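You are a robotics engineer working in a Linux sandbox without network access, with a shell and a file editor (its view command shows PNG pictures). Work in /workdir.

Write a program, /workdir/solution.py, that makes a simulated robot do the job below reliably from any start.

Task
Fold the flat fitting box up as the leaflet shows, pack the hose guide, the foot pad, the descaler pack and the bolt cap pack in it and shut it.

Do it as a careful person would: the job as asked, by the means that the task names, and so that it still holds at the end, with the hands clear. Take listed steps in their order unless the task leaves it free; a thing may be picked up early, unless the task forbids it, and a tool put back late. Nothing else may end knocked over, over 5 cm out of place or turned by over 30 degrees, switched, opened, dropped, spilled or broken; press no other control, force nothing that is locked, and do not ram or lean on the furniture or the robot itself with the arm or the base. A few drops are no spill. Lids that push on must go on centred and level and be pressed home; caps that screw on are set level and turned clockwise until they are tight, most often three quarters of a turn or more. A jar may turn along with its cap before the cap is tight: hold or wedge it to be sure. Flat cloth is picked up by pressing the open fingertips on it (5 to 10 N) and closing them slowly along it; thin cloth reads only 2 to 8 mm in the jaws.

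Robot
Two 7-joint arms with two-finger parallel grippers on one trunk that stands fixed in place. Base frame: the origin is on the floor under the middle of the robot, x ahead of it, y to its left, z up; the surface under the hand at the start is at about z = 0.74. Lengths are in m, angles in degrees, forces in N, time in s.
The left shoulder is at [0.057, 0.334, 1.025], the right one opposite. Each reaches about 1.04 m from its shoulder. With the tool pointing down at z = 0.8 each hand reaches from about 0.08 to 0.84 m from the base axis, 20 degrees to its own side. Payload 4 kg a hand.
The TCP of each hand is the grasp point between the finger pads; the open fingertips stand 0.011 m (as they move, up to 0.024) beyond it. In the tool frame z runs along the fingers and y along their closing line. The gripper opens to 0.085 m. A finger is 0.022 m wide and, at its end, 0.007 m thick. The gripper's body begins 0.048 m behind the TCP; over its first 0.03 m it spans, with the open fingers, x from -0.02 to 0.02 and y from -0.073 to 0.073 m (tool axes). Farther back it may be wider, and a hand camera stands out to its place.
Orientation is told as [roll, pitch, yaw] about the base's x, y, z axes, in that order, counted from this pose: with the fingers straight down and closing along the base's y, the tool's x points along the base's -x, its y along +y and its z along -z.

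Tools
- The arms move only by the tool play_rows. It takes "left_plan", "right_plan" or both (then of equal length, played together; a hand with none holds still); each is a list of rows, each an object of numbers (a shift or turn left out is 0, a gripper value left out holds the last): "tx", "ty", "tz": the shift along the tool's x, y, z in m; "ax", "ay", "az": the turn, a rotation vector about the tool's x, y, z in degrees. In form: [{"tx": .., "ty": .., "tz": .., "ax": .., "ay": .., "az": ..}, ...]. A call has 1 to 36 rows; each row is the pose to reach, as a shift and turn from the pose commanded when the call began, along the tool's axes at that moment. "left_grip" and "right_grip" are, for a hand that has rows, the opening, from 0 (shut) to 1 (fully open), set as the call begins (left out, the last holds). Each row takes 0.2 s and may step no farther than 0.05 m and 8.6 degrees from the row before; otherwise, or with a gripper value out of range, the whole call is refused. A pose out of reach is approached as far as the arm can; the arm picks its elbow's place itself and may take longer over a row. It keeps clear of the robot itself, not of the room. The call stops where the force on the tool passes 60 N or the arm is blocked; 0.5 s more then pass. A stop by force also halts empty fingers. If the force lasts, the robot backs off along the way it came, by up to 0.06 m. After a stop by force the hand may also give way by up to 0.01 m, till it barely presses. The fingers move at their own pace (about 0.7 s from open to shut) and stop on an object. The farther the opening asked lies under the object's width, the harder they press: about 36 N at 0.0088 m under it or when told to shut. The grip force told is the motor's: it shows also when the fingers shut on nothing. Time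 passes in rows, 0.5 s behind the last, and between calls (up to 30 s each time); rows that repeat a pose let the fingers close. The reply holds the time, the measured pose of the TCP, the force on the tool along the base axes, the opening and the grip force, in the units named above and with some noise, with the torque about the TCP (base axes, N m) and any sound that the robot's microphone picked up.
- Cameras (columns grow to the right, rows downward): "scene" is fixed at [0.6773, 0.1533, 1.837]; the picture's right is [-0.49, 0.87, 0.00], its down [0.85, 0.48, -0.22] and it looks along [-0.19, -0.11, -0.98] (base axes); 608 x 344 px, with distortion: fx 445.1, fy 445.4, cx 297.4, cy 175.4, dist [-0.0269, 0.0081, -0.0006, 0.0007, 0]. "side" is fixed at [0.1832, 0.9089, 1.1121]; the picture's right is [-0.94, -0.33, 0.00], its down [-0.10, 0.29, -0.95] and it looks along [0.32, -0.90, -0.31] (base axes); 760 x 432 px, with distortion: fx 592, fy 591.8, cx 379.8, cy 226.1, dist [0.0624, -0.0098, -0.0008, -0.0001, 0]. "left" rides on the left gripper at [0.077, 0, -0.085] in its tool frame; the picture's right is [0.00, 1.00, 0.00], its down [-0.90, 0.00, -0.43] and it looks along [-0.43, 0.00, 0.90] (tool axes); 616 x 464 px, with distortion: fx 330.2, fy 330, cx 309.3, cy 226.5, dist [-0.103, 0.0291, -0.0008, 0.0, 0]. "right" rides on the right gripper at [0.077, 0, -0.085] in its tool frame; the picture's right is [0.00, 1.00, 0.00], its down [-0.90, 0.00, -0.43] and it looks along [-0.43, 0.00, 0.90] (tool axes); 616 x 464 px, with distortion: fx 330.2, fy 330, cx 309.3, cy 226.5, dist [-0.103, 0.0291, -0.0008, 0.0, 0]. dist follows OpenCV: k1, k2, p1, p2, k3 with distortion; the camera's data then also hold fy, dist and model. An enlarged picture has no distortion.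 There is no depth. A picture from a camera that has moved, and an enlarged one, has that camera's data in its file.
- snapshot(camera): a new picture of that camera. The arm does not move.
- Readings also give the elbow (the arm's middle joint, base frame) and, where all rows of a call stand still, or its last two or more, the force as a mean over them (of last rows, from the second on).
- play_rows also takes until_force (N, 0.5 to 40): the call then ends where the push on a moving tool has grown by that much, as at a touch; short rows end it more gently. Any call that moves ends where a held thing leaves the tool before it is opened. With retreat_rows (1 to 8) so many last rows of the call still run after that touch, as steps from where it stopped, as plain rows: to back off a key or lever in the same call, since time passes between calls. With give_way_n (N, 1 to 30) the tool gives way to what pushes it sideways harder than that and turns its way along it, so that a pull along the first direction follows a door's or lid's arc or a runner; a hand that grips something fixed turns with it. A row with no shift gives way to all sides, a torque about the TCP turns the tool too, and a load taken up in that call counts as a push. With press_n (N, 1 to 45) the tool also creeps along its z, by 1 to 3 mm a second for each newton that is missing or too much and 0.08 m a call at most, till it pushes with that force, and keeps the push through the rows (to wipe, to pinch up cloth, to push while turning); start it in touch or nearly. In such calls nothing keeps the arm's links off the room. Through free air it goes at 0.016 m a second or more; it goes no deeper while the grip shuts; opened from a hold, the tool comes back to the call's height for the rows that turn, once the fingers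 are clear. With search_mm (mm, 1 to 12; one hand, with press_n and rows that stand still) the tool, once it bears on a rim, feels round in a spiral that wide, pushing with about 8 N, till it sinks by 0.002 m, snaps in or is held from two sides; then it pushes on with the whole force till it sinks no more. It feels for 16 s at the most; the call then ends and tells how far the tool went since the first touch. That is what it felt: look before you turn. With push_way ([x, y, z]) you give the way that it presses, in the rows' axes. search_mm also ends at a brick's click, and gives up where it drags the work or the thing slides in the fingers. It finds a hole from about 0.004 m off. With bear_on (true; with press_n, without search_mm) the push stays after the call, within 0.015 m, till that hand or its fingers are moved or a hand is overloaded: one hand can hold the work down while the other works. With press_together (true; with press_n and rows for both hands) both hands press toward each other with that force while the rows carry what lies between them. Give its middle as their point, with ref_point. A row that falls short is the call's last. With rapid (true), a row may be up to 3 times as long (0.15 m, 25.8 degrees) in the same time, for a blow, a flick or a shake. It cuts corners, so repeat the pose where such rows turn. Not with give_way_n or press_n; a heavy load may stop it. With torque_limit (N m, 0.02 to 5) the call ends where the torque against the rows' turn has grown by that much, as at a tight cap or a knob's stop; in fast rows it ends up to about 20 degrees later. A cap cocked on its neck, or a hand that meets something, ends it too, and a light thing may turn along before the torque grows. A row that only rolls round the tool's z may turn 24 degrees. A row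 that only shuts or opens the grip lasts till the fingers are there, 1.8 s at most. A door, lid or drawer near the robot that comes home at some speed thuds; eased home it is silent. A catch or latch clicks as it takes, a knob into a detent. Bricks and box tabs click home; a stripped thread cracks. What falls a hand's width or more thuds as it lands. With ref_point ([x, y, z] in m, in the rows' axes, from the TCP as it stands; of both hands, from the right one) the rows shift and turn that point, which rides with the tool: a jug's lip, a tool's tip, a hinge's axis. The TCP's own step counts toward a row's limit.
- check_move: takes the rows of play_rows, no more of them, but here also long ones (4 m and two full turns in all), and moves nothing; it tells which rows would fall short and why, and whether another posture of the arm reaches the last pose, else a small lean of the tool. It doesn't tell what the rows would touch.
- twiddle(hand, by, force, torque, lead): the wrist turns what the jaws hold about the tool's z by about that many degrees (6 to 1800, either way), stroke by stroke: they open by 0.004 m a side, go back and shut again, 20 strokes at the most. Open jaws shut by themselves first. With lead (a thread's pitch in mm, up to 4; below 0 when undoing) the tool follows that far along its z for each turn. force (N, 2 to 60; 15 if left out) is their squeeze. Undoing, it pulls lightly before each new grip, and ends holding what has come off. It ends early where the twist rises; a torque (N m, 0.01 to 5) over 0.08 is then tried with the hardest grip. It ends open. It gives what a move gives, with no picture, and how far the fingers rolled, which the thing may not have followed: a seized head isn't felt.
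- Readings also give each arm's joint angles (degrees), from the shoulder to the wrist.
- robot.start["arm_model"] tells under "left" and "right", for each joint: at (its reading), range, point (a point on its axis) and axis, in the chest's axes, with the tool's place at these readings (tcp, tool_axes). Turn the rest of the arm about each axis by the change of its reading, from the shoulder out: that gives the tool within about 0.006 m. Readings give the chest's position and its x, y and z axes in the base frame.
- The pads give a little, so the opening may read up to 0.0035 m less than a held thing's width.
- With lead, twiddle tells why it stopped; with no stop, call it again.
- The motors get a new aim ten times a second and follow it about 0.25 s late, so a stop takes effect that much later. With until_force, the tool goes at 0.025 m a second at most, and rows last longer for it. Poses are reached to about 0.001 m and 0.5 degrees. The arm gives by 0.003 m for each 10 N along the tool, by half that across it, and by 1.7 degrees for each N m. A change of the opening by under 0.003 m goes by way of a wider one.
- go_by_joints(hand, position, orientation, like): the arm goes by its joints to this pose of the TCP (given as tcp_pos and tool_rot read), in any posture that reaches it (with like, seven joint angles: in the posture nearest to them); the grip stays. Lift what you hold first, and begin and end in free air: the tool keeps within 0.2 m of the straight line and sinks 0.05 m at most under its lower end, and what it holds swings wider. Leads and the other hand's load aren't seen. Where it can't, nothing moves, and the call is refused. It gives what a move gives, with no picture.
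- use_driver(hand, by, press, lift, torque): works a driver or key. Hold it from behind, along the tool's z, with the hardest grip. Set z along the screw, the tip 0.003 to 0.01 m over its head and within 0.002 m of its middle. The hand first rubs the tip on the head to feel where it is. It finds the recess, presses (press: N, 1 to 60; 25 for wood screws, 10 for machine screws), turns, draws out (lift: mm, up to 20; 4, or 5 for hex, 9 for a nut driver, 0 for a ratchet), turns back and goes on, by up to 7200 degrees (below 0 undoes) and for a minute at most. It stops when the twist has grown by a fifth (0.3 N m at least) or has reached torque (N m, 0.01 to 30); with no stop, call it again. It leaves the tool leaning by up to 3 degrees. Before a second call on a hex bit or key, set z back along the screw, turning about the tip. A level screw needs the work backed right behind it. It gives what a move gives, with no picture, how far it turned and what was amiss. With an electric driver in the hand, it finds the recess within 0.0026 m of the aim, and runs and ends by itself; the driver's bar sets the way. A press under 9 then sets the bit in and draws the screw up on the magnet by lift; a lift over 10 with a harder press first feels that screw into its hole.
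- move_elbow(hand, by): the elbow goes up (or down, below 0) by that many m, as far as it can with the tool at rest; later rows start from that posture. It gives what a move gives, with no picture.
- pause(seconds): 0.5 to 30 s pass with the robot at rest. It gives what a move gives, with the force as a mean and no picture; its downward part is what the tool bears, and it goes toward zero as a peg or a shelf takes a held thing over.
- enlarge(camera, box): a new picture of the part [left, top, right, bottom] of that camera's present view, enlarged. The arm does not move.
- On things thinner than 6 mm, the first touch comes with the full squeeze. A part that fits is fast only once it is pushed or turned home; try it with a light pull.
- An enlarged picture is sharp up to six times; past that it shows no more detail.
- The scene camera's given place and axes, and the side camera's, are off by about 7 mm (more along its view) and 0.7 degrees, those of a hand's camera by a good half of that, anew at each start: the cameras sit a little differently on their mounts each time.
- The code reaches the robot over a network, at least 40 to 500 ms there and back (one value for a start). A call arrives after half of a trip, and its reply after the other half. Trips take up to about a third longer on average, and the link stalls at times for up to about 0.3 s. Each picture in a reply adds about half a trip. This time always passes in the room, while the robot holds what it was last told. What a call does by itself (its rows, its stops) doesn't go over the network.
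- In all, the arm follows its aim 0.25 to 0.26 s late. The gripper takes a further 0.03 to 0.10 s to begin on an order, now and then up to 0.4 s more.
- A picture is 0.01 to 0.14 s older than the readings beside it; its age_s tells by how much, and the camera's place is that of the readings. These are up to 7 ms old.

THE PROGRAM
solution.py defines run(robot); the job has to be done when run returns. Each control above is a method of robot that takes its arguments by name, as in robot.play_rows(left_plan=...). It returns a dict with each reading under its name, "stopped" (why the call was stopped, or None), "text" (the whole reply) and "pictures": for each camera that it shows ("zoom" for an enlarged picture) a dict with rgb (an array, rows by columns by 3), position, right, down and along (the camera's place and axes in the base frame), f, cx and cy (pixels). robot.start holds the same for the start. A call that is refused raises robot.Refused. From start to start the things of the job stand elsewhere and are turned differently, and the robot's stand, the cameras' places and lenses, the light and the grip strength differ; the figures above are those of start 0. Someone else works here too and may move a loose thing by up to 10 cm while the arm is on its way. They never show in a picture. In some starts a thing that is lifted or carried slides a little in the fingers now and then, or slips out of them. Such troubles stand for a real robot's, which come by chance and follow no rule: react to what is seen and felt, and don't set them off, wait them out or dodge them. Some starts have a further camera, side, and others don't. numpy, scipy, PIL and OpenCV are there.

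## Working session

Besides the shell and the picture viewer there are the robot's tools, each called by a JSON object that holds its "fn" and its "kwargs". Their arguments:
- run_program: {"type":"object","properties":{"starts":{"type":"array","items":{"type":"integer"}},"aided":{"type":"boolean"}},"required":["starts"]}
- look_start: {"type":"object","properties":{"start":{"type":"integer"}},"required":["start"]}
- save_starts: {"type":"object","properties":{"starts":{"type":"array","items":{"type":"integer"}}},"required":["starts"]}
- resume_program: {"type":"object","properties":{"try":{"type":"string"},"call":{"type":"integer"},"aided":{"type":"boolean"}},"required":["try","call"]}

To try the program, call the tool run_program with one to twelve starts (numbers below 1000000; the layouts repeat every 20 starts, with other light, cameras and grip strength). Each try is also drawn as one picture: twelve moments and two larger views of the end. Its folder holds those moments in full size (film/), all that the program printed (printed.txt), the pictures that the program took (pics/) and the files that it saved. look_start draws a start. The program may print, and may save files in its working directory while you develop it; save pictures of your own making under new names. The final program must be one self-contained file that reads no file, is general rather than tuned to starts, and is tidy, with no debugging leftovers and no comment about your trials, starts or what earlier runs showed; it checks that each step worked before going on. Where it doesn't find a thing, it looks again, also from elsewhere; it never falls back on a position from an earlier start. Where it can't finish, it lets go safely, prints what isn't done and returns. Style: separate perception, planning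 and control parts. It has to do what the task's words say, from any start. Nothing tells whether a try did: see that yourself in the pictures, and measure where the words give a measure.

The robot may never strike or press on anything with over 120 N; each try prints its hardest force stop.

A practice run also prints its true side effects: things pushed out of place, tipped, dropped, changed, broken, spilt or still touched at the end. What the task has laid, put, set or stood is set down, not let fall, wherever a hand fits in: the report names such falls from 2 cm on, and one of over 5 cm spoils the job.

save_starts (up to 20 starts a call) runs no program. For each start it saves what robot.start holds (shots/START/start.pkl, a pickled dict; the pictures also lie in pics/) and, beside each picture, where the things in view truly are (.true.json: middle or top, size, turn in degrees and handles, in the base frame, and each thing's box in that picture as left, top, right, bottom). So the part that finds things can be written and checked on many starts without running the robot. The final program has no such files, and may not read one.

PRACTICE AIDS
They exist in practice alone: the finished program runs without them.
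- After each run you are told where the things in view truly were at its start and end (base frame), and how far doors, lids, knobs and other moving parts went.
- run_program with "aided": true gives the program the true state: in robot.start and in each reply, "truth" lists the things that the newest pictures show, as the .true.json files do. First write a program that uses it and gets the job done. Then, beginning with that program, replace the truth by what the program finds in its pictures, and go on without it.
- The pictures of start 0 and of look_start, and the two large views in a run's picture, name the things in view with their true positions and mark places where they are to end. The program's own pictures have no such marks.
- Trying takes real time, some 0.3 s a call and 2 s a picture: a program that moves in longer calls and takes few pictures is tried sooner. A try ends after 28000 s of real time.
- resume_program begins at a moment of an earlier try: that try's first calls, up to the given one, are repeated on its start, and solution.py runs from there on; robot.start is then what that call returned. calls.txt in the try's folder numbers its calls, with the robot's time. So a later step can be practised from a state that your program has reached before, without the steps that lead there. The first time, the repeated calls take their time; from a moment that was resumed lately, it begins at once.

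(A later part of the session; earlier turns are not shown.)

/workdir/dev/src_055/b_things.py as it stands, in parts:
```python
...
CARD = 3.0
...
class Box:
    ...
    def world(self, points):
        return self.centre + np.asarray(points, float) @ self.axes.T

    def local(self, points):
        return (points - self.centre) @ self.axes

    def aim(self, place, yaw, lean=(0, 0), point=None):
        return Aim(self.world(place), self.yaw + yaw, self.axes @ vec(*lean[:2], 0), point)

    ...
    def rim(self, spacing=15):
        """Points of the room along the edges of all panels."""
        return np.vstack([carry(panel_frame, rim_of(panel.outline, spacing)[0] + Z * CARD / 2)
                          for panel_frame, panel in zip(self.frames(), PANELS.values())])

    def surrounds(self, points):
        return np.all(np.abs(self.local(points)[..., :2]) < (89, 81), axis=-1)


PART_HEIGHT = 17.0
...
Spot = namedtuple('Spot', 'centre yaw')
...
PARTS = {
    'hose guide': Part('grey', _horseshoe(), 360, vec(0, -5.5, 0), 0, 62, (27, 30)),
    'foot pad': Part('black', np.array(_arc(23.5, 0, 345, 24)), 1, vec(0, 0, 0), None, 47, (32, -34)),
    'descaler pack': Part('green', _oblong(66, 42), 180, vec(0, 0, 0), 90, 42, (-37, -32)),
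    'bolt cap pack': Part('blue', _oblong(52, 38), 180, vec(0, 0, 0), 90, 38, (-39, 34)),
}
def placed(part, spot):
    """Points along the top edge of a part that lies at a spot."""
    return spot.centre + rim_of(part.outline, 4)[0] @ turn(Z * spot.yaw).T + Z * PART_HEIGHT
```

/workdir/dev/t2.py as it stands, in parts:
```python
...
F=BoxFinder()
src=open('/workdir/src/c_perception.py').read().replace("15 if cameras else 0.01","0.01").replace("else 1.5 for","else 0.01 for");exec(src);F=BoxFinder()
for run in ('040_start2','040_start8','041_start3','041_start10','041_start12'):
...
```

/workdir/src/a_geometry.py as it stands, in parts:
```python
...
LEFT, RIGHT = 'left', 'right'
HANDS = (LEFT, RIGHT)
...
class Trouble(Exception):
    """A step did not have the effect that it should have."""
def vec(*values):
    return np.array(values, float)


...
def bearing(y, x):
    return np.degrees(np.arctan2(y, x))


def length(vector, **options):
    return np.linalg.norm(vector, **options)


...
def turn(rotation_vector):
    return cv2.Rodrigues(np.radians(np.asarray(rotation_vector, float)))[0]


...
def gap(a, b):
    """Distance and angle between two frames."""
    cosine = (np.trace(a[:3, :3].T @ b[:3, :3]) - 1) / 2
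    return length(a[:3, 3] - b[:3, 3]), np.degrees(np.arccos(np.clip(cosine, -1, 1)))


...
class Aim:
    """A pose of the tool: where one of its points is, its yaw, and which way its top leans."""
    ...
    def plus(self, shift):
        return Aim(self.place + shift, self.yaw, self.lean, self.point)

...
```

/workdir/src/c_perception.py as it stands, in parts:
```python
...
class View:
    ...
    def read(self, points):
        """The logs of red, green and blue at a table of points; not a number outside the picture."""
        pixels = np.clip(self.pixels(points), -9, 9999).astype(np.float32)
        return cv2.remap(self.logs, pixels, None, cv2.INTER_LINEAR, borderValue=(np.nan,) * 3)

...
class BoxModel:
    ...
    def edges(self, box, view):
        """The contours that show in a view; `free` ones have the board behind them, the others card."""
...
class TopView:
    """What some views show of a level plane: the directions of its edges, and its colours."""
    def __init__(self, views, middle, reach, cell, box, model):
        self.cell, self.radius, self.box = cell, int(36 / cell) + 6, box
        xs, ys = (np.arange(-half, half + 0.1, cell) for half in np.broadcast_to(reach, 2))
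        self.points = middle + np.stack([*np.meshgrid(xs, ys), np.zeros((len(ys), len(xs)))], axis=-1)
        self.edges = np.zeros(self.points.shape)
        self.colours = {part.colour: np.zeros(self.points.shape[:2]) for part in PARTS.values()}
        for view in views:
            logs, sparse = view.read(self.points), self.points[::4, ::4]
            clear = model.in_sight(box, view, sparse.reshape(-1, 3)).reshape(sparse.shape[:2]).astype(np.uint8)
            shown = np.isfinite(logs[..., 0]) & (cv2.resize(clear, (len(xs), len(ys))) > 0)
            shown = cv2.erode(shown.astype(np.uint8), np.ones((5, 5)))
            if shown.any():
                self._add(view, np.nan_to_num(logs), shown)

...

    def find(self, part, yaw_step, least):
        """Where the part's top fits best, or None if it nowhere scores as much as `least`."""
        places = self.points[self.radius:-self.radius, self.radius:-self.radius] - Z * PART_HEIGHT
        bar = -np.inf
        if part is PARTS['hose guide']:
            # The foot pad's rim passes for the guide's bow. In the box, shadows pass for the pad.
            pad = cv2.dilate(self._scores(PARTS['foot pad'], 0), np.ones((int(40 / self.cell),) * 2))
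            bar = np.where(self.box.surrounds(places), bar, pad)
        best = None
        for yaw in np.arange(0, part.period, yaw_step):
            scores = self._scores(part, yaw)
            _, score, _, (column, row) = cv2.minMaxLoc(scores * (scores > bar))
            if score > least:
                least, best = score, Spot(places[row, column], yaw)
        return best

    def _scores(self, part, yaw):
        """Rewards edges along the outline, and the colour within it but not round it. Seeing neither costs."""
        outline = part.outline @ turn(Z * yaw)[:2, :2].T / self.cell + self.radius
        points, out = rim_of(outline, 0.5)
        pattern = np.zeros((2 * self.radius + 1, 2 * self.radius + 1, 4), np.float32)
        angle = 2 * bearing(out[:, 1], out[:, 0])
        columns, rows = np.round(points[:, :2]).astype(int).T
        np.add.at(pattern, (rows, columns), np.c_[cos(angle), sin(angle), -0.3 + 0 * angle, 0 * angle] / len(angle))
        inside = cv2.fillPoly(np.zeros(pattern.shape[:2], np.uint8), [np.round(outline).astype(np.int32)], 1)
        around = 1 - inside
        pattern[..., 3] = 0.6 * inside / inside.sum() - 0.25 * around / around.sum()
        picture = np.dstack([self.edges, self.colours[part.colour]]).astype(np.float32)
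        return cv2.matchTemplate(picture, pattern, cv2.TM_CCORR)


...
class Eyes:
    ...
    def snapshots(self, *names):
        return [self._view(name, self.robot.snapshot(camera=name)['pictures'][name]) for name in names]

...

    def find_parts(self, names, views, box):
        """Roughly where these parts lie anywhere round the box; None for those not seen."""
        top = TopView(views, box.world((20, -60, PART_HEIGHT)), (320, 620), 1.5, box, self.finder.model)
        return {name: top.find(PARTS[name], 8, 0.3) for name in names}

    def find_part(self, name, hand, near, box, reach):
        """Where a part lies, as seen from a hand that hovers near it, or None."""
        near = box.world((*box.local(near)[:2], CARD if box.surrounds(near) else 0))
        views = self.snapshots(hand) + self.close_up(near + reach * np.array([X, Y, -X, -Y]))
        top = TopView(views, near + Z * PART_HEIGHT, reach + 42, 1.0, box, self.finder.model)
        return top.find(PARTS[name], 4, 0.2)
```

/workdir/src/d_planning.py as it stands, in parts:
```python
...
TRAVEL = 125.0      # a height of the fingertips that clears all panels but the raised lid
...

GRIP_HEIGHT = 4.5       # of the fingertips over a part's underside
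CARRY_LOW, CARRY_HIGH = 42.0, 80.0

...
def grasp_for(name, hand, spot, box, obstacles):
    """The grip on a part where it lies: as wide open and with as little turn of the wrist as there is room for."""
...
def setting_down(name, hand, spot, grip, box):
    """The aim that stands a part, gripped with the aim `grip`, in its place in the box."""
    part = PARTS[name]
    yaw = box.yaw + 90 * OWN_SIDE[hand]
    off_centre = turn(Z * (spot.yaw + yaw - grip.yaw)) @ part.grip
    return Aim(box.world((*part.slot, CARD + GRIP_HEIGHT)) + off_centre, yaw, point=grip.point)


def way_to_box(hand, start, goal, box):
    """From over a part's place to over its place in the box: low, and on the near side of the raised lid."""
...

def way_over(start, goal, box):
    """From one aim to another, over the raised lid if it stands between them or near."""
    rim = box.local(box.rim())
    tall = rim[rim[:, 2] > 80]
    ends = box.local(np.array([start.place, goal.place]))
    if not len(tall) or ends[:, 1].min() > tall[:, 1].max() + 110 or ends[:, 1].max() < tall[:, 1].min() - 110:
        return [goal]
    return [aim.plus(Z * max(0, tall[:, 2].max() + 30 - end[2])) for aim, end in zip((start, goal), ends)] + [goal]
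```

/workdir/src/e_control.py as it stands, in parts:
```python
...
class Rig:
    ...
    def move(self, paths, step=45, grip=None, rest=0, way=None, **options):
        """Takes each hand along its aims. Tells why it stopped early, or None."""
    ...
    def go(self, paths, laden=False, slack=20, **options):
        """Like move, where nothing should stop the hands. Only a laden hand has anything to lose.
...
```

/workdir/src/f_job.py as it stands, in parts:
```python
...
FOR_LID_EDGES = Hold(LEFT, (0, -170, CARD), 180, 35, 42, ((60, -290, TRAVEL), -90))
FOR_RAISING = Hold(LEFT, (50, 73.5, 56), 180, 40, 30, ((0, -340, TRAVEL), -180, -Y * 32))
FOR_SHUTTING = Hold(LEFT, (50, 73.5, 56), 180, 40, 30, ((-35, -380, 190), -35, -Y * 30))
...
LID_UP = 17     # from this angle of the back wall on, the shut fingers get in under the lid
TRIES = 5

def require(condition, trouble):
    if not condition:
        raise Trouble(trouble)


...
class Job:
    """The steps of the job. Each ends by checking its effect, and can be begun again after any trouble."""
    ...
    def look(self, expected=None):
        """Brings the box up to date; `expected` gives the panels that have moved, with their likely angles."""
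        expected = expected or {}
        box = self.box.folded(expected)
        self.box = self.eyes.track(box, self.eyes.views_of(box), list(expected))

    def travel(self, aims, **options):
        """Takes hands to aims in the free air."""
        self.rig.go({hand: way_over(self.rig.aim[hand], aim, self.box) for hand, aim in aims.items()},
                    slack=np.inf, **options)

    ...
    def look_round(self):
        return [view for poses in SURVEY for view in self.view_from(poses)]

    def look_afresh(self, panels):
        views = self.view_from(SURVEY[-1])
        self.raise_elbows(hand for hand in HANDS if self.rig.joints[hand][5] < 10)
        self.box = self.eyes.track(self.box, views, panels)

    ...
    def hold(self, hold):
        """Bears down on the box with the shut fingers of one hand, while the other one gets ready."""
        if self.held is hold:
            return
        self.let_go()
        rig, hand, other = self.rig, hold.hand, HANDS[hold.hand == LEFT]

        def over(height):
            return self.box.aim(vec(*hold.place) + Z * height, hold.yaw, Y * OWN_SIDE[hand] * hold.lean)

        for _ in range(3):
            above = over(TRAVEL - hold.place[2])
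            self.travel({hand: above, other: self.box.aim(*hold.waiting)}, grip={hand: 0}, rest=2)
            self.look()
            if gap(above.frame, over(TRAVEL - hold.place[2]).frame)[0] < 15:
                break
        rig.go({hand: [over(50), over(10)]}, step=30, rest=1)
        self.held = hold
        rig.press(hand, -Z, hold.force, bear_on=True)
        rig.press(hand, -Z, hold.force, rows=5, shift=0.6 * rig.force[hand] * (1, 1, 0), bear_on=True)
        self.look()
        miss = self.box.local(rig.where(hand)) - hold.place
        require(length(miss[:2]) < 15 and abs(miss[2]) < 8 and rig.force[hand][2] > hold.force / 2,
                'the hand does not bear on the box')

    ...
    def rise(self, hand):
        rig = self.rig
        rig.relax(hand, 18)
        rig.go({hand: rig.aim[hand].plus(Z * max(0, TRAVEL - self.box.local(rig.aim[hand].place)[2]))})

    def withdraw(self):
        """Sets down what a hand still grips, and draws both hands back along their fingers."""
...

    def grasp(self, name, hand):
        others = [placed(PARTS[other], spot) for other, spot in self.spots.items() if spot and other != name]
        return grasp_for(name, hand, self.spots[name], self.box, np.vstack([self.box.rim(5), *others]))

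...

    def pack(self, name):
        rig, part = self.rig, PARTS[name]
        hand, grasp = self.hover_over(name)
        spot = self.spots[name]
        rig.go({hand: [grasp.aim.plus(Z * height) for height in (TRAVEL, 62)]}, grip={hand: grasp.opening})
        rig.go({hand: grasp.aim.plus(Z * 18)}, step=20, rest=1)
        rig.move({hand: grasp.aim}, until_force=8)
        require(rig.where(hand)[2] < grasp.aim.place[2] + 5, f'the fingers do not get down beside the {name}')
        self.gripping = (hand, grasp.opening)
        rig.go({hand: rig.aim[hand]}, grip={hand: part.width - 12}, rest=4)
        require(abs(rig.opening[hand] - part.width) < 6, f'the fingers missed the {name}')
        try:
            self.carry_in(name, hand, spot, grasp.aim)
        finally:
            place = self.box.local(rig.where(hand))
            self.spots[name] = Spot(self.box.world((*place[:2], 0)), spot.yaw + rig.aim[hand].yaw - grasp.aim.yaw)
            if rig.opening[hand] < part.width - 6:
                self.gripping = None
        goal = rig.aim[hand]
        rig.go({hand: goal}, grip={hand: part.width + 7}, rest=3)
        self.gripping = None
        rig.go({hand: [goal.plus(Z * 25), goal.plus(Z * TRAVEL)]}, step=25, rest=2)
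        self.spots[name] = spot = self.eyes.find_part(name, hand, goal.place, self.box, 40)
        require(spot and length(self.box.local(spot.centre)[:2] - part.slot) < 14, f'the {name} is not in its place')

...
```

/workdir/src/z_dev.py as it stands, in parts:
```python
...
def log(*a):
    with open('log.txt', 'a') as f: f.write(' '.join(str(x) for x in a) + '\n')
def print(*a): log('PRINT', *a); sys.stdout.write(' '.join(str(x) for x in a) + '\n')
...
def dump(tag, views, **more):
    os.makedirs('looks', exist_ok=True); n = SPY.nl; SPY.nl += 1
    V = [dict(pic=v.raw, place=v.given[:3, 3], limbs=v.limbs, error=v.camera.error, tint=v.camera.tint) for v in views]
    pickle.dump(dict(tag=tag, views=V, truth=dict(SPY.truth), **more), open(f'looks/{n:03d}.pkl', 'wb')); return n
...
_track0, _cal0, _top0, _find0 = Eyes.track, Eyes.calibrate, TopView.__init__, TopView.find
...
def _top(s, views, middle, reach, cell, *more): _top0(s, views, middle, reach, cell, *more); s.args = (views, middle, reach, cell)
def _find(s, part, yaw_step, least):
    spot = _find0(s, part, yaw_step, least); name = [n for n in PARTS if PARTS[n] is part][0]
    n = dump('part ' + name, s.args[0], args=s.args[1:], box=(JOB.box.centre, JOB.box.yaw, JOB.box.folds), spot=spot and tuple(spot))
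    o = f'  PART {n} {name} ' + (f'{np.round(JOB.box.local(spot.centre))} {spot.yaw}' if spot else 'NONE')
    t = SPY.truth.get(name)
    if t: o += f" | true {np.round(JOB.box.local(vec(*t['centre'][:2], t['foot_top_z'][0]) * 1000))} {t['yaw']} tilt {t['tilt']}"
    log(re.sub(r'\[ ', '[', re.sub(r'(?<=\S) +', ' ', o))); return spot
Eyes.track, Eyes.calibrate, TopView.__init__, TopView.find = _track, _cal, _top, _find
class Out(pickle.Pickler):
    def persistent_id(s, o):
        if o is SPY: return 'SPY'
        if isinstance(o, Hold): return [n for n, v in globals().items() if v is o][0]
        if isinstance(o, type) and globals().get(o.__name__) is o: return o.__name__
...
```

```bash
cd /workdir; grep -hE "hold:" runs/0[56]*/log.txt | grep -E "^[0-9]+ [0-9]+s hold:[0-9]+ \| l \[[45][0-9.]+ [67][0-9.]+ " | awk '{print}' | python3 -c "
import sys,re
rows=[(re.search(r'hold:(\d+)',l).group(1),re.search(r'l \[(.*?)\]',l).group(1).split(),re.search(r'F\[(.*?)\]',l).group(1)) for l in sys.stdin]
o=[]
for a,b,c in zip(rows,rows[1:],rows[2:]):
    if 60<float(a[1][2])<72: o.append((float(a[1][1]),b[1][1],b[1][2],c[1][1],c[1][2],c[2]))
for x in sorted(o): print(*x)
"
```

```text
70.4 69.7 56.7 70.2 56.4 1.5 -1.3 29.7
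71.1 70.3 55. 70.3 55.2 0.5 -0.6 30.1
71.2 69.6 57.1 69.8 57.1 -0.4 -0.1 30.8
71.6 70.4 56.3 70.5 56.3 1.5 -0.4 30. 
71.9 71. 55.5 71. 55.5 0.2 0.2 29.6
71.9 71.2 56.6 71.4 56.6 2.6 -1. 29.1
72.1 71.2 55. 71.2 55.1 3. 1.7 30.9
72.3 71.6 56.1 71.6 56.2 0.7 0.4 29.6
72.5 71. 56.8 71.6 56.8 0.6 0.2 28.5
72.7 71.3 56.4 71.3 56.2 0. -0.6 31. 
72.8 71.5 56.9 71.5 56.5 -0.2 -1. 29.8
72.8 72. 56.2 72. 56.3 0.9 0.2 30.3
72.9 71.7 56.8 72.1 56.9 0.2 -0.8 31.9
73.1 72.1 56. 72.2 56. 1.9 -0.5 29.3
73.1 72.1 56.3 72.1 56.3 -1. 0.2 30.5
73.1 72.2 56.4 72.3 56.4 0.6 -0.9 29. 
73.1 73. 56.2 73.1 56.3 2. -0.7 29.6
73.2 72.3 56. 72.3 56. 0.1 -0.1 30.5
73.2 72.6 56.3 72.7 56.4 1.7 -0.2 30.7
73.3 70.7 56.4 70.8 56.5 0.3 -0.6 30.9
73.3 72.2 56.1 72.1 56.2 0.6 -0.8 29.5
73.3 72.2 56.6 72.5 56.8 1.4 -1.3 29.9
73.5 71.8 56.4 72.5 56.4 0.1 -0.8 31.1
73.5 72.4 56.2 72.4 56.3 -1.3 -0.5 30.7
73.5 72.6 56.5 72.6 56.4 -1.5 -0.2 29.6
73.5 72.7 56.2 72.7 56.3 1. 0.6 29.8
73.6 72.1 56.3 72.1 56.3 1. 1.1 30.7
73.8 72.6 56.2 72.6 56.2 0. 0.5 30. 
73.9 72.4 56.4 72.5 56.4 -1.3 -1.9 29.3
73.9 72.4 56.5 72.5 56.4 -0.4 -0.4 30.7
73.9 72.7 56.9 72.8 56.6 -0.7 -0.3 30.9
73.9 72.7 57.1 72.6 57.1 2.5 -0.1 29.5
73.9 73. 56. 73.1 56.1 0.9 -1.3 30.9
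73.9 73.3 56.8 73.3 56.7 0.4 -0.5 30.3
73.9 73.4 56.3 74.3 56.5 -0.2 -0.3 29.5
73.9 73.8 56.9 74. 57. 2.9 -0.9 29.9
74.0 72.5 56.9 72.7 56.8 0.3 -1.2 31.2
74.0 72.5 57.4 72.5 57.3 -0.7 -1.4 29.3
74.0 72.8 56.8 73. 56.9 -0.1 -1.8 30.5
74.3 72.8 56.6 73.1 56.6 -1. -0.2 31.2
74.3 73.2 57.3 73.5 57.3 0. -1. 30.1
74.4 73. 57.1 73. 56.7 -1.9 0.7 30.9
74.6 73.1 57. 73.3 57.1 1.5 -0.2 30. 
74.6 73.7 56.4 73.8 56.4 -0.3 -0.4 30.7
74.6 74.1 57.1 74.2 57.2 1.8 -0.5 29.6
74.9 73.7 57.4 73.8 57.4 0.6 -0.3 30.1
75.0 74.1 57.2 74.1 57.3 0.2 0.1 31. 
75.1 73.9 57.2 74. 57.2 0.9 0.2 29.6
75.1 74.3 57.1 74.6 57.1 1.5 -0.8 30.1
75.2 74.4 56.9 74.4 56.9 1. 0.3 29.8
75.2 74.4 57.3 74.6 57.3 0.2 0.7 30.6
75.4 74. 57.2 75.2 57.2 2. -0.7 29.9
75.9 74.6 57. 74.6 57.1 -1. 0.4 29.7
77.3 77.2 25.3 77.3 2.4 -2.6 1.4 21.6
```

```bash
cd /workdir; cp -r src dev/src_061; python3 - <<'E'
import re
p='src/c_perception.py'; s=open(p).read()
old=s[s.index("    def find(self, part, yaw_step, least):"):s.index("    def _scores(self, part, yaw):")]
new='''    def find(self, part, yaw_step, least, ruled_out=()):
        """Where the part's top fits best, or None if it nowhere scores as much as `least`."""
        places = self.points[self.radius:-self.radius, self.radius:-self.radius] - Z * PART_HEIGHT
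        penalty = np.zeros(places.shape[:2])
        if part is PARTS['hose guide']:     # the foot pad's rim would pass for the guide's bow
            pad = self._scores(PARTS['foot pad'], 0)
            penalty += 0.15 * cv2.dilate(np.maximum(pad, 0), np.ones((int(40 / self.cell),) * 2))
        for place in ruled_out:
            penalty[length(places - place, axis=-1) < 30] = np.inf
        best = None
        for yaw in np.arange(0, part.period, yaw_step):
            _, score, _, (column, row) = cv2.minMaxLoc(self._scores(part, yaw) - penalty)
            if score > least:
                least, best = score, Spot(places[row, column], yaw)
        return best

'''
s=s.replace(old,new)
s=s.replace("self.cell, self.radius, self.box = cell, int(36 / cell) + 6, box","self.cell, self.radius = cell, int(36 / cell) + 6")
s=s.replace("def find_parts(self, names, views, box):","def find_parts(self, names, views, box, ruled_out=()):")
s=s.replace("top.find(PARTS[name], 8, 0.3) for","top.find(PARTS[name], 8, 0.3, ruled_out) for")
open(p,'w').write(s)
p='src/d_planning.py'; s=open(p).read()
s=s.replace("GRIP_HEIGHT = 4.5 ","GRIP_HEIGHT = 3.5 ").replace("CARRY_LOW, CARRY_HIGH = 42.0, 80.0","CARRY_LOW, CARRY_HIGH = 42.0, 98.0      # even a part that hangs tilted then clears the walls")
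open(p,'w').write(s)
p='src/f_job.py'; s=open(p).read()
s=s.replace("(50, 73.5, 56)","(50, 72.5, 56)").replace("rig.go({hand: [over(50), over(10)]}, step=30, rest=1)","rig.go({hand: [over(50), over(10)]}, step=30, rest=2)")
open(p,'w').write(s)
p='src/z_dev.py'; s=open(p).read()
s=s.replace("def _find(s, part, yaw_step, least):\n    spot = _find0(s, part, yaw_step, least)","def _find(s, part, *more):\n    spot = _find0(s, part, *more)")
open(p,'w').write(s)
E
sed -i "s/    if part is PARTS\['hose guide'\]: S=.*/    if part is PARTS['hose guide']: S=S-.15*cv2.dilate(np.maximum(top._scores(pad,0),0),np.ones((int(40\/top.cell),)*2))/" dev/o2.py; grep -n "hose" dev/o2.py; grep "=== step 1[2-6]" runs/061_start125/log.txt runs/061_start139/log.txt runs/061_start122/log.txt
```

```text
28:    if part is PARTS['hose guide']: S=S-.15*cv2.dilate(np.maximum(top._scores(pad,0),0),np.ones((int(40/top.cell),)*2))
runs/061_start125/log.txt:=== step 12 pack the hose guide after call 309
runs/061_start125/log.txt:=== step 13 pack the foot pad after call 327
runs/061_start125/log.txt:=== step 14 pack the descaler pack after call 345
runs/061_start125/log.txt:=== step 15 pack the bolt cap pack after call 364
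runs/061_start125/log.txt:=== step 16 shut the lid after call 383
runs/061_start139/log.txt:=== step 12 pack the hose guide after call 309
runs/061_start139/log.txt:=== step 13 pack the foot pad after call 327
runs/061_start139/log.txt:=== step 14 pack the descaler pack after call 345
runs/061_start139/log.txt:=== step 15 pack the bolt cap pack after call 365
runs/061_start139/log.txt:=== step 16 shut the lid after call 383
runs/061_start122/log.txt:=== step 12 pack the hose guide after call 329
```

```bash
cd /workdir; python3 - <<'E'
p='src/c_perception.py'; s=open(p).read()
s=s.replace('''    def _scores(self, part, yaw):''','''    def patch(self, part, box, others):
        """The thickest place of a patch that may be the part in any posture, or None.

        A grey or black part stands out only against the card, and only away from the `others`.
        """
        if part.colour in ('green', 'blue'):
            patch = self.colours[part.colour] > 0
        else:
            patch = (self.colours['grey'] > -0.3 * self.edges[..., 2]) & box.surrounds(self.points)
            for point in others:
                patch &= length((self.points - point)[..., :2], axis=-1) > 10
        patch = cv2.morphologyEx(patch.astype(np.uint8), cv2.MORPH_CLOSE, np.ones((5, 5)))
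        thickness = cv2.GaussianBlur(cv2.distanceTransform(patch, cv2.DIST_L2, 5), (0, 0), 3) * self.cell
        _, most, _, (column, row) = cv2.minMaxLoc(thickness)
        return self.points[row, column] if most > 3 else None

    def _scores(self, part, yaw):''')
s+='''
    def find_stray(self, name, hand, near, box, others):
        """Where a part is that doesn't lie flat, as seen from a hand that hovers near it, or None."""
        middle = box.world((*box.local(near)[:2], 30))
        return TopView(self.snapshots(hand), middle, 120, 1.0, box, self.finder.model).patch(PARTS[name], box, others)
'''
open(p,'w').write(s)

p='src/d_planning.py'; s=open(p).read()
s=s.replace('''def way_over(start''','''def pulling_flat(name, start, box):
    """From the top of a part that stands on edge or leans: off the walls, then sideways, so that it falls either way."""
    here = box.local(start.place)[:2]
    away = PARTS[name].slot - here if box.surrounds(start.place) else here - np.clip(here, (-89, -330), (89, 81))
    way = box.yaw + bearing(away[1], away[0])
    return [start.plus(turn(Z * way) @ shift) for shift in (vec(28, 0, 0), vec(36, 20, 0))]


def way_over(start''')
open(p,'w').write(s)

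p='src/f_job.py'; s=open(p).read()
old=s[s.index("    def grasp(self, name, hand):"):s.index("    def pack(self, name):")]
new='''    def others(self, name):
        """Points along the top edges of the other parts."""
        return [point for other, spot in self.spots.items() if spot and other != name
                for point in placed(PARTS[other], spot)]

    def grasp(self, name, hand):
        return grasp_for(name, hand, self.spots[name], self.box, np.array([*self.box.rim(5), *self.others(name)]))

    def hover_over(self, name):
        """Brings the hand that suits over the place where a part is thought to be. Gives that hand and its grasp."""
        u, v, _ = self.box.local(self.spots[name].centre)
        hand = LEFT if v > 81 or (v > -81 and u > -89 and PARTS[name].slot[0] > 0) else RIGHT
        other, grasp = HANDS[hand == LEFT], self.grasp(name, hand)
        if hand == LEFT and self.box.local(self.rig.aim[other].place)[1] > -200:
            self.travel({other: self.box.aim((0, -380, 170), -90)})
        if hand == RIGHT and self.box.local(self.rig.aim[other].place)[1] < 200:
            self.travel({other: self.box.aim((0, 220, 170), 90)})
        self.travel({hand: grasp.aim.plus(Z * TRAVEL)}, grip={hand: grasp.opening}, rest=2)
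        return hand, grasp

    def locate(self, name):
        """Finds a part from close by, wherever it has got to. Gives the hand that is over it, and its grasp."""
        ruled_out, doubtful = [], self.retries > 1
        if self.retries > 2:
            self.spots[name] = None
        for _ in range(6):
            if not self.spots[name]:
                self.spots.update(self.eyes.find_parts([name], self.look_round(), self.box, ruled_out))
            before = self.spots[name]
            require(before, f'the {name} is not to be seen')
            hand, grasp = self.hover_over(name)
            self.spots[name] = self.eyes.find_part(name, hand, before.centre, self.box, 110)
            if (doubtful or not self.spots[name]) and self.lay_flat(name, hand, before):
                self.look()
            elif not self.spots[name]:
                ruled_out.append(before.centre)
            elif gap(self.grasp(name, hand).aim.frame, grasp.aim.frame)[0] < 20:
                return hand, self.grasp(name, hand)
            doubtful = False
        raise Trouble(f'the {name} is not to be found lying flat')

    def lay_flat(self, name, hand, near):
        """Feels for a part that stands on edge or leans near there, and pulls it over. Tells whether there was one."""
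        rig, place = self.rig, self.eyes.find_stray(name, hand, near.centre, self.box, self.others(name))
        if place is None:
            return False
        under = Aim(place * (1, 1, 0) + Z * self.box.centre[2], rig.aim[hand].yaw)
        rig.go({hand: [under.plus(Z * TRAVEL), under.plus(Z * 85)]}, grip={hand: 0}, rest=3)
        if rig.move({hand: under.plus(Z * (CARD + PART_HEIGHT + 3))}, until_force=2):
            rig.move({hand: pulling_flat(name, rig.aim[hand], self.box)}, step=7, way=-Z, press_n=2)
        self.rise(hand)
        self.spots[name] = Spot(under.place, near.yaw)
        return True

'''
s=s.replace(old,new).replace("hand, grasp = self.hover_over(name)\n        spot = self.spots[name]","hand, grasp = self.locate(name)\n        spot = self.spots[name]").replace("TRIES = 5","TRIES = 6")
open(p,'w').write(s)

p='src/z_dev.py'; s=open(p).read()
s=s.replace("class Out(pickle","""_patch0 = TopView.patch
def _patch(s, part, box, others):
    place = _patch0(s, part, box, others); name = [n for n in PARTS if PARTS[n] is part][0]
    n = dump('stray ' + name, s.args[0], args=s.args[1:], box=(box.centre, box.yaw, box.folds), others=others)
    log(f'  STRAY {n} {name}', None if place is None else np.round(box.local(place))); return place
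TopView.patch = _patch
class Out(pickle""")
open(p,'w').write(s)
E
cat > hack.py <<'E'
DROPS = {'hose guide': [(27, 72), (20, 88)], 'foot pad': [(30, 70), (20, 20)], 'descaler pack': [(-97, -20), (-78, -20)], 'bolt cap pack': [(-30, -5), (-82, 40)]}
_carry0 = Job.carry_in
def _carry(s, name, hand, spot, grip):
    if not DROPS[name]: return _carry0(s, name, hand, spot, grip)
    u, v = DROPS[name].pop(0); rig = s.rig
    rig.go({hand: grip.plus(Z * (CARRY_LOW - GRIP_HEIGHT))}, laden=True, step=20)
    way = way_to_box(hand, rig.aim[hand], setting_down(name, hand, spot, grip, s.box), s.box)
    way = way[:-1] + [(way[-2] if len(way) > 1 else rig.aim[hand]).plus(Z * (s.box.centre[2] + CARRY_HIGH - (way[-2] if len(way) > 1 else rig.aim[hand]).place[2])), s.box.aim((u, v, CARRY_HIGH), way[-1].yaw - s.box.yaw, point=grip.point)]
    rig.go({hand: way}, laden=True, step=28, rest=2)
    rig.go({hand: rig.aim[hand]}, grip={hand: 85}, rest=4); s.gripping = None
    log('DROPPED', name, u, v); s.dropped = True
    raise Trouble('dropped')
Job.carry_in = _carry
_att0 = Job.attempt
def _att(s, what, step, panels):
    for s.base in range(3):
        s.dropped = False
        for s.retries in range(1 if s.base else 0, TRIES):
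            try:
                if s.retries: s.look_afresh(panels)
                step(); return True
            except (Trouble, s.robot.Refused) as t:
                print('Trouble in', what, t); s.withdraw()
                if s.dropped: break
        else: return True
Job.attempt = _att
E
echo "061_start125 12" > resume.txt; ./mka.sh
```

```text
(no output)
```

{"fn": "resume_program", "kwargs": {"try": "061_start125", "call": 309, "aided": true}}

```text
start 125: the program ran to its end; ended at 1273 s after 490 calls; force stops 0; side effects: fitbox descaler was dropped, not set down; fitbox plugs was dropped, not set down; descaler pack was let fall 10 cm into its place; bolt cap pack was let fall 9 cm into its place; picture: runs/062_start125/film.png
truly, at the start (base frame, m): flat fitting box middle [0.511, 0.103, 0.75], turned 174.0 degrees; hose guide middle [0.508, 0.345, 0.757], turned -85.0 degrees; flat fitting box inside top [0.51, 0.101, 0.752], turned 174.0 degrees; foot pad middle [0.414, 0.414, 0.757], turned -35.0 degrees; descaler pack middle [0.502, -0.377, 0.757], turned 120.0 degrees; bolt cap pack middle [0.614, -0.33, 0.757], turned 35.0 degrees; flat fitting box lid flap middle [0.477, -0.205, 0.75], turned to 0.0 degrees (shut 90.0, open 0.0); flat fitting box inner wall middle [0.529, 0.269, 0.75], turned to -0.0 degrees (shut 90.0, open 0.0); flat fitting box lid middle [0.488, -0.107, 0.75], turned to 0.0 degrees (shut 90.0, open 0.0); flat fitting box left lid wing middle [0.592, -0.122, 0.75], turned to 0.0 degrees (shut 90.0, open 0.0); flat fitting box wall top middle [0.525, 0.24, 0.75], turned to -0.0 degrees (shut 90.0, open 0.0); flat fitting box front wall middle [0.522, 0.21, 0.75], turned to -0.0 degrees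 (shut 90.0, open 0.0); flat fitting box right lid wing middle [0.383, -0.099, 0.75], turned to 0.0 degrees (shut 90.0, open 0.0); flat fitting box right front ear middle [0.407, 0.222, 0.75], turned to -0.0 degrees (shut 90.0, open 0.0); flat fitting box back wall middle [0.499, -0.005, 0.75], turned to -0.0 degrees (shut 90.0, open 0.0); flat fitting box left front ear middle [0.637, 0.197, 0.75], turned to -0.0 degrees (shut 90.0, open 0.0)
truly, at the end (base frame, m): flat fitting box middle [0.52, 0.106, 0.75], turned 175.0 degrees; hose guide middle [0.549, 0.126, 0.76], turned -6.0 degrees; flat fitting box inside top [0.52, 0.104, 0.752], turned 175.0 degrees; foot pad middle [0.547, 0.068, 0.76], turned -116.0 degrees; descaler pack middle [0.379, 0.094, 0.757], turned 90.0 degrees; bolt cap pack middle [0.489, 0.106, 0.76], turned 84.0 degrees; flat fitting box wall top middle [0.527, 0.184, 0.803], turned to 92.5 degrees (shut 90.0, open 0.0); flat fitting box back wall middle [0.513, 0.023, 0.777], turned to 87.6 degrees (shut 90.0, open 0.0); flat fitting box front wall middle [0.527, 0.187, 0.777], turned to 89.5 degrees (shut 90.0, open 0.0); flat fitting box lid flap middle [0.526, 0.176, 0.781], turned to 87.0 degrees (shut 90.0, open 0.0); flat fitting box inner wall middle [0.526, 0.18, 0.777], turned to 86.7 degrees (shut 90.0, open 0.0); flat fitting box left back ear middle [0.573, 0.023, 0.777], turned to 89.5 degrees (shut 90.0, open 0.0); flat fitting box left front ear middle [0.586, 0.179, 0.777], turned to 89.6 degrees (shut 90.0, open 0.0); flat fitting box right front ear middle [0.467, 0.189, 0.777], turned to 89.6 degrees (shut 90.0, open 0.0); flat fitting box right back ear middle [0.454, 0.033, 0.777], turned to 89.5 degrees (shut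 90.0, open 0.0); flat fitting box lid middle [0.519, 0.099, 0.803], turned to 92.7 degrees (shut 90.0, open 0.0)
truly, parts that move: flat fitting box lid flap turns from 90 (shut) to 0 (open) degrees: 0 at the start, 0 to 104.2 on the way, 87 at the end; flat fitting box inner wall turns from 90 (shut) to 0 (open) degrees: -0 at the start, -0 to 126.6 on the way, 86.7 at the end; flat fitting box lid turns from 90 (shut) to 0 (open) degrees: 0 at the start, -0.8 to 92.7 on the way, 92.7 at the end; flat fitting box left lid wing turns from 90 (shut) to 0 (open) degrees: 0 at the start, 0 to 154.4 on the way, 88 at the end; flat fitting box wall top turns from 90 (shut) to 0 (open) degrees: -0 at the start, -0 to 94.4 on the way, 92.5 at the end; flat fitting box front wall turns from 90 (shut) to 0 (open) degrees: -0 at the start, -0 to 90.5 on the way, 89.5 at the end; flat fitting box right lid wing turns from 90 (shut) to 0 (open) degrees: 0 at the start, 0 to 154.9 on the way, 88.4 at the end; flat fitting box right front ear turns from 90 (shut) to 0 (open) degrees: -0 at the start, -75 to 151.3 on the way, 89.6 at the end
Trouble in pack the hose guide dropped
Trouble in pack the hose guide dropped
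Trouble in pack the foot pad dropped
Trouble in pack the foot pad dropped
Trouble in pack the descaler pack dropped
Trouble in pack the descaler pack the fingers do not get down beside the descaler pack
Trouble in pack the descaler pack the fingers do not get down beside the descaler pack
Trouble in pack the descaler pack the fingers do not get down beside the descaler pack
Trouble in pack the descaler pack the fingers do not get down beside the descaler pack
Trouble in pack the descaler pack the fingers do not get down beside the descaler pack
Trouble in pack the bolt cap pack dropped
Trouble in pack the bolt cap pack the fingers do not get down beside the bolt cap pack
Trouble in pack the bolt cap pack the fingers do not get down beside the bolt cap pack
Trouble in pack the bolt cap pack the fingers do not get down beside the bolt cap pack
Trouble in pack the bolt cap pack the fingers do not get down beside the bolt cap pack
Trouble in pack the bolt cap pack the fingers do not get down beside the bolt cap pack
DONE
```

```bash
cd /workdir; grep -E "DROPPED|PART|STRAY|PRINT|lay_flat|pack:|===" runs/062_start125/log.txt | cut -c1-130 | head -130
```

```text
=== step 12 pack the hose guide after call 309
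  PART 0 hose guide [-25. 237. 0.] 276 | true [-25. 238. -0.] -85.0 tilt 0
313 514s pack:1610 | l [-30.3 235.9 65.8] F[0.4 -0.8 0.2] w85
314 515s pack:1611 | l [-29.8 235.5 21.2] F[0.6 0. -0.3] w85
315 517s pack:1612 | l [-29.9 236.2 3.8] F[-0.3 -0.7 -0.2] w85
316 519s pack:1615 | l [-29.8 236.2 3.8] F[0.1 0. 0.1] w62
DROPPED hose guide 27 72
PRINT Trouble in pack the hose guide dropped
  PART 2 hose guide [27. 14. 3.] 172 | true [28. 16. 3.] -7.0 tilt 180
  PART 3 hose guide [27. 14. 3.] 176 | true [28. 16. 3.] -7.0 tilt 180
332 547s pack:1610 | l [26.1 19.4 67.7] F[0.2 -0.4 0.3] w70
333 548s pack:1611 | l [26.2 19. 24. ] F[0.6 0.7 0.3] w70
334 550s pack:1612 | l [26.5 19.4 7.2] F[-1.9 -0.2 2.7] w70
335 552s pack:1615 | l [27. 19.5 8. ] F[0.3 0.1 3.4] w62
DROPPED hose guide 20 88
PRINT Trouble in pack the hose guide dropped
  PART 5 hose guide [19. 146. 0.] 356 | true [20. 147. -0.] -5.0 tilt 0
  PART 6 hose guide [19. 146. 0.] 356 | true [20. 147. -0.] -5.0 tilt 0
351 574s pack:1610 | l [19.8 141. 64.3] F[0.4 -0.4 0.1] w85
352 575s pack:1611 | l [19.8 141.1 20.3] F[-0.3 -0.2 -0.3] w85
353 577s pack:1612 | l [18.9 139.4 3.2] F[0.1 -0.5 -0.2] w85
354 579s pack:1615 | l [19.3 139.4 3.7] F[0.1 -0. 0.2] w62
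362 590s pack:1625 | l [27.4 23.7 6.6] F[0. 0.1 0.3] w69
363 592s pack:1627 | l [27.5 24.7 130.8] F[0. 0.3 0.7] w69
  PART 8 hose guide [28. 31. 3.] 356 | true [29. 32. 3.] -5.0 tilt 0
=== step 13 pack the foot pad after call 365
  PART 9 foot pad [-124. 298. 0.] 0 | true [-124. 300. -0.] -35.0 tilt 0
369 598s pack:1610 | l [-124.2 298.2 63.9] F[-0.5 0.5 0.2] w71
370 599s pack:1611 | l [-123.9 298.1 20.2] F[0.4 -0.2 0.4] w71
371 601s pack:1612 | l [-123.7 298.5 1.9] F[-0.3 0.3 -0.4] w71
372 603s pack:1615 | l [-123.7 298.5 2.3] F[0.1 -0. 0.3] w48
DROPPED foot pad 30 70
PRINT Trouble in pack the foot pad dropped
  PART 11 foot pad [30. 28. 3.] 0 | true [27. 27. 20.] 41.0 tilt 180
  PART 12 foot pad [31. 28. 3.] 0 | true [27. 27. 20.] 41.0 tilt 180
388 626s pack:1610 | l [31.3 28. 69.3] F[-0.3 0.4 1.5] w71
389 628s pack:1611 | l [30.5 27.7 25.2] F[0.2 0.1 0.3] w71
390 629s pack:1612 | l [30.5 27. 10.5] F[-0.7 0.6 0.6] w71
391 631s pack:1615 | l [31. 27.5 11.5] F[0.5 0.5 1.7] w48
DROPPED foot pad 20 20
PRINT Trouble in pack the foot pad dropped
  PART 14 foot pad [19. 24. 3.] 0 | true [20. 24. 20.] -24.0 tilt 180
404 651s pack:1610 | l [19.6 22.5 68.9] F[-1.2 0.2 0.1] w61
405 652s pack:1611 | l [18.5 23.6 25.3] F[-0.8 -0.6 0.4] w61
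406 654s pack:1612 | l [19.1 23. 10.5] F[-2. 0.5 6.2] w62
407 656s pack:1615 | l [20.2 22.9 10.3] F[-1. 0.4 6.7] w48
415 666s pack:1625 | l [32.1 -34.8 3.3] F[0. -0. 0.] w54
416 668s pack:1627 | l [31.8 -33.9 127.2] F[-0.2 0.5 0.6] w54
  PART 16 foot pad [32. -37. 3.] 0 | true [33. -34. 3.] -115.0 tilt 180
=== step 14 pack the descaler pack after call 418
  PART 17 descaler pack [28. -483. 0.] 120 | true [29. -483. -0.] 120.0 tilt 0
423 678s pack:1610 | r [26.6 -481.9 65.7] F[-0.3 0.2 0.8] w67
424 679s pack:1611 | r [26.6 -482.3 21.2] F[-0.1 -0.4 -0.3] w66
425 681s pack:1612 | r [27.5 -482.5 3.2] F[0.1 -1.4 0.4] w66
426 683s pack:1615 | r [27.6 -482.5 3.7] F[0.3 0.2 0.2] w42
DROPPED descaler pack -97 -20
PRINT Trouble in pack the descaler pack dropped
  PART 19 descaler pack [-139. -25. 0.] 92 | true [-138. -25. -0.] 90.0 tilt 180
  PART 20 descaler pack [-139. -24. 0.] 88 | true [-138. -25. -0.] 90.0 tilt 180
443 714s pack:1610 | r [-139.8 -23.3 66. ] F[-0.5 1. 1. ] w50
444 716s pack:1611 | r [-139.6 -23.6 20.4] F[0.4 0.3 0.1] w50
445 717s pack:1612 | r [-140.3 -22.7 9.7] F[-0.6 0.7 1.8] w50
PRINT Trouble in pack the descaler pack the fingers do not get down beside the descaler pack
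  PART 22 descaler pack [-139. -25. 0.] 88 | true [-138. -25. -0.] 90.0 tilt 180
  STRAY 23 descaler pack [-140.  -15.   30.]
457 734s lay_flat:1599 | r [-139.2 -14.9 84.1] F[0. 0.3 -0.9] w0
458 737s lay_flat:1600 | r [-141.1 -15.5 21.6] F[0.4 0.2 -0.1] w0
  PART 25 descaler pack [-139. -25. 0.] 88 | true [-138. -25. -0.] 90.0 tilt 180
467 746s pack:1610 | r [-138.8 -23.6 66.4] F[-0.1 -1.1 -0.1] w50
468 747s pack:1611 | r [-138.7 -25.1 22.3] F[-1.5 -0. 0. ] w50
469 749s pack:1612 | r [-139.1 -24.2 10.4] F[-0.4 0.3 -0.1] w50
PRINT Trouble in pack the descaler pack the fingers do not get down beside the descaler pack
  PART 27 descaler pack [-138. -26. 0.] 88 | true [-138. -25. -0.] 90.0 tilt 180
  PART 28 descaler pack [-140. -24. 0.] 88 | true [-138. -25. -0.] 90.0 tilt 180
  STRAY 29 descaler pack [-140.  -13.   30.]
498 797s lay_flat:1599 | r [-139.7 -13.3 84.6] F[0. 0.3 -0.6] w0
499 800s lay_flat:1600 | r [-141.2 -13.9 23. ] F[0.1 -0.8 0.1] w0
  PART 31 descaler pack [-139. -25. 0.] 88 | true [-138. -25. -0.] 90.0 tilt 180
508 810s pack:1610 | r [-138.9 -25.5 65.7] F[0.1 -0.4 -0.3] w50
509 811s pack:1611 | r [-138.9 -25.1 21.2] F[-0.1 0.2 0.4] w50
510 813s pack:1612 | r [-138.5 -25.2 10.3] F[0.1 0.1 1.4] w50
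PRINT Trouble in pack the descaler pack the fingers do not get down beside the descaler pack
  PART 33 descaler pack [-139. -26. 0.] 88 | true [-139. -25. -0.] 90.0 tilt 180
  PART 34 descaler pack [-140. -25. 0.] 88 | true [-139. -25. -0.] 90.0 tilt 180
  STRAY 35 descaler pack [-139.  -15.   30.]
539 862s lay_flat:1599 | r [-139.6 -15.2 84.7] F[0.1 0.2 -0.8] w0
540 865s lay_flat:1600 | r [-139.9 -15.8 22.6] F[-0.1 -1. -0.3] w0
  PART 37 descaler pack [-139. -25. 0.] 88 | true [-138. -24. -0.] 90.0 tilt 180
549 875s pack:1610 | r [-139.2 -24. 65.9] F[0.5 0.8 0.2] w50
550 877s pack:1611 | r [-140.2 -24.2 22.2] F[-0.1 -0. -0.1] w50
551 878s pack:1612 | r [-140. -24. 9.5] F[-0.5 0.5 1.1] w50
PRINT Trouble in pack the descaler pack the fingers do not get down beside the descaler pack
  PART 39 descaler pack [-138. -26. 0.] 88 | true [-139. -25. -0.] 90.0 tilt 180
  PART 40 descaler pack [-140. -25. 0.] 88 | true [-139. -25. -0.] 90.0 tilt 180
  STRAY 41 descaler pack [-140.  -12.   30.]
580 928s lay_flat:1599 | r [-140.9 -11.9 85. ] F[0.4 -0.1 -1.1] w0
581 931s lay_flat:1600 | r [-141.8 -10.7 22.5] F[0.1 -0.2 0. ] w0
  PART 43 descaler pack [-139. -25. 0.] 88 | true [-138. -25. -0.] 90.0 tilt 180
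590 941s pack:1610 | r [-139. -24.6 66.4] F[-0. 0.1 0.5] w50
591 943s pack:1611 | r [-138.8 -24.7 21.9] F[0.1 -0.4 -0.8] w50
592 944s pack:1612 | r [-139.3 -24.4 9.7] F[-0.7 0.2 -0.1] w50
PRINT Trouble in pack the descaler pack the fingers do not get down beside the descaler pack
=== step 15 pack the bolt cap pack after call 594
  PART 44 bolt cap pack [132. -425. 0.] 36 | true [133. -425. -0.] 35.0 tilt 0
598 956s pack:1610 | r [131.2 -425.3 66.3] F[-0.4 0.2 0.7] w62
599 958s pack:1611 | r [130.8 -425. 21.6] F[0.3 0.6 -0.2] w62
600 959s pack:1612 | r [130.6 -424.9 3. ] F[-0.1 -0. 0.2] w62
601 961s pack:1615 | r [130.6 -424.9 3.4] F[-0.1 0.2 0.1] w37
DROPPED bolt cap pack -30 -5
PRINT Trouble in pack the bolt cap pack dropped
  PART 46 bolt cap pack [-31. -4. 3.] 84 | true [-31. -3. 3.] 84.0 tilt 0
616 991s pack:1610 | r [-32.7 -3. 68.9] F[0.7 0.4 0.9] w62
617 993s pack:1611 | r [-33. -3.5 24.6] F[-0. -0.7 0.4] w62
618 994s pack:1612 | r [-28. -2.3 14.8] F[-0.5 0.3 1.2] w62
PRINT Trouble in pack the bolt cap pack the fingers do not get down beside the bolt cap pack
  PART 48 bolt cap pack [-31. -4. 3.] 84 | true [-31. -3. 3.] 84.0 tilt 0
  STRAY 49 bolt cap pack [-30.   1.  30.]
630 1011s lay_flat:1599 | r [-29.6 1.5 85.8] F[0.1 0.4 -0.3] w0
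631 1014s lay_flat:1600 | r [-28.5 2.1 24.7] F[-0.4 -0.4 0.9] w0
  PART 51 bolt cap pack [-31. -3. 3.] 84 | true [-30. -2. 3.] 84.0 tilt 0
640 1022s pack:1610 | r [-29.3 -1.7 67.7] F[0.2 0.3 -0.5] w62
641 1024s pack:1611 | r [-28.5 -2.1 22.9] F[0.1 -0.3 0.1] w62
642 1026s pack:1612 | r [-29.7 -2.2 15.6] F[-0.2 0.7 1.6] w62
PRINT Trouble in pack the bolt cap pack the fingers do not get down beside the bolt cap pack
  PART 53 bolt cap pack [-31. -3. 0.] 80 | true [-31. -3. 3.] 84.0 tilt 0
  PART 54 bolt cap pack [-32. -4. 3.] 84 | true [-31. -3. 3.] 84.0 tilt 0
  STRAY 55 bolt cap pack [-29.   8.  30.]
671 1074s lay_flat:1599 | r [-29.4 8.2 85.3] F[0.4 0.2 -0.7] w0
672 1077s lay_flat:1600 | r [-28. 9.4 23.3] F[0.4 -0.3 -0.7] w0
  PART 57 bolt cap pack [-31. -3. 3.] 84 | true [-30. -3. 3.] 84.0 tilt 0
```

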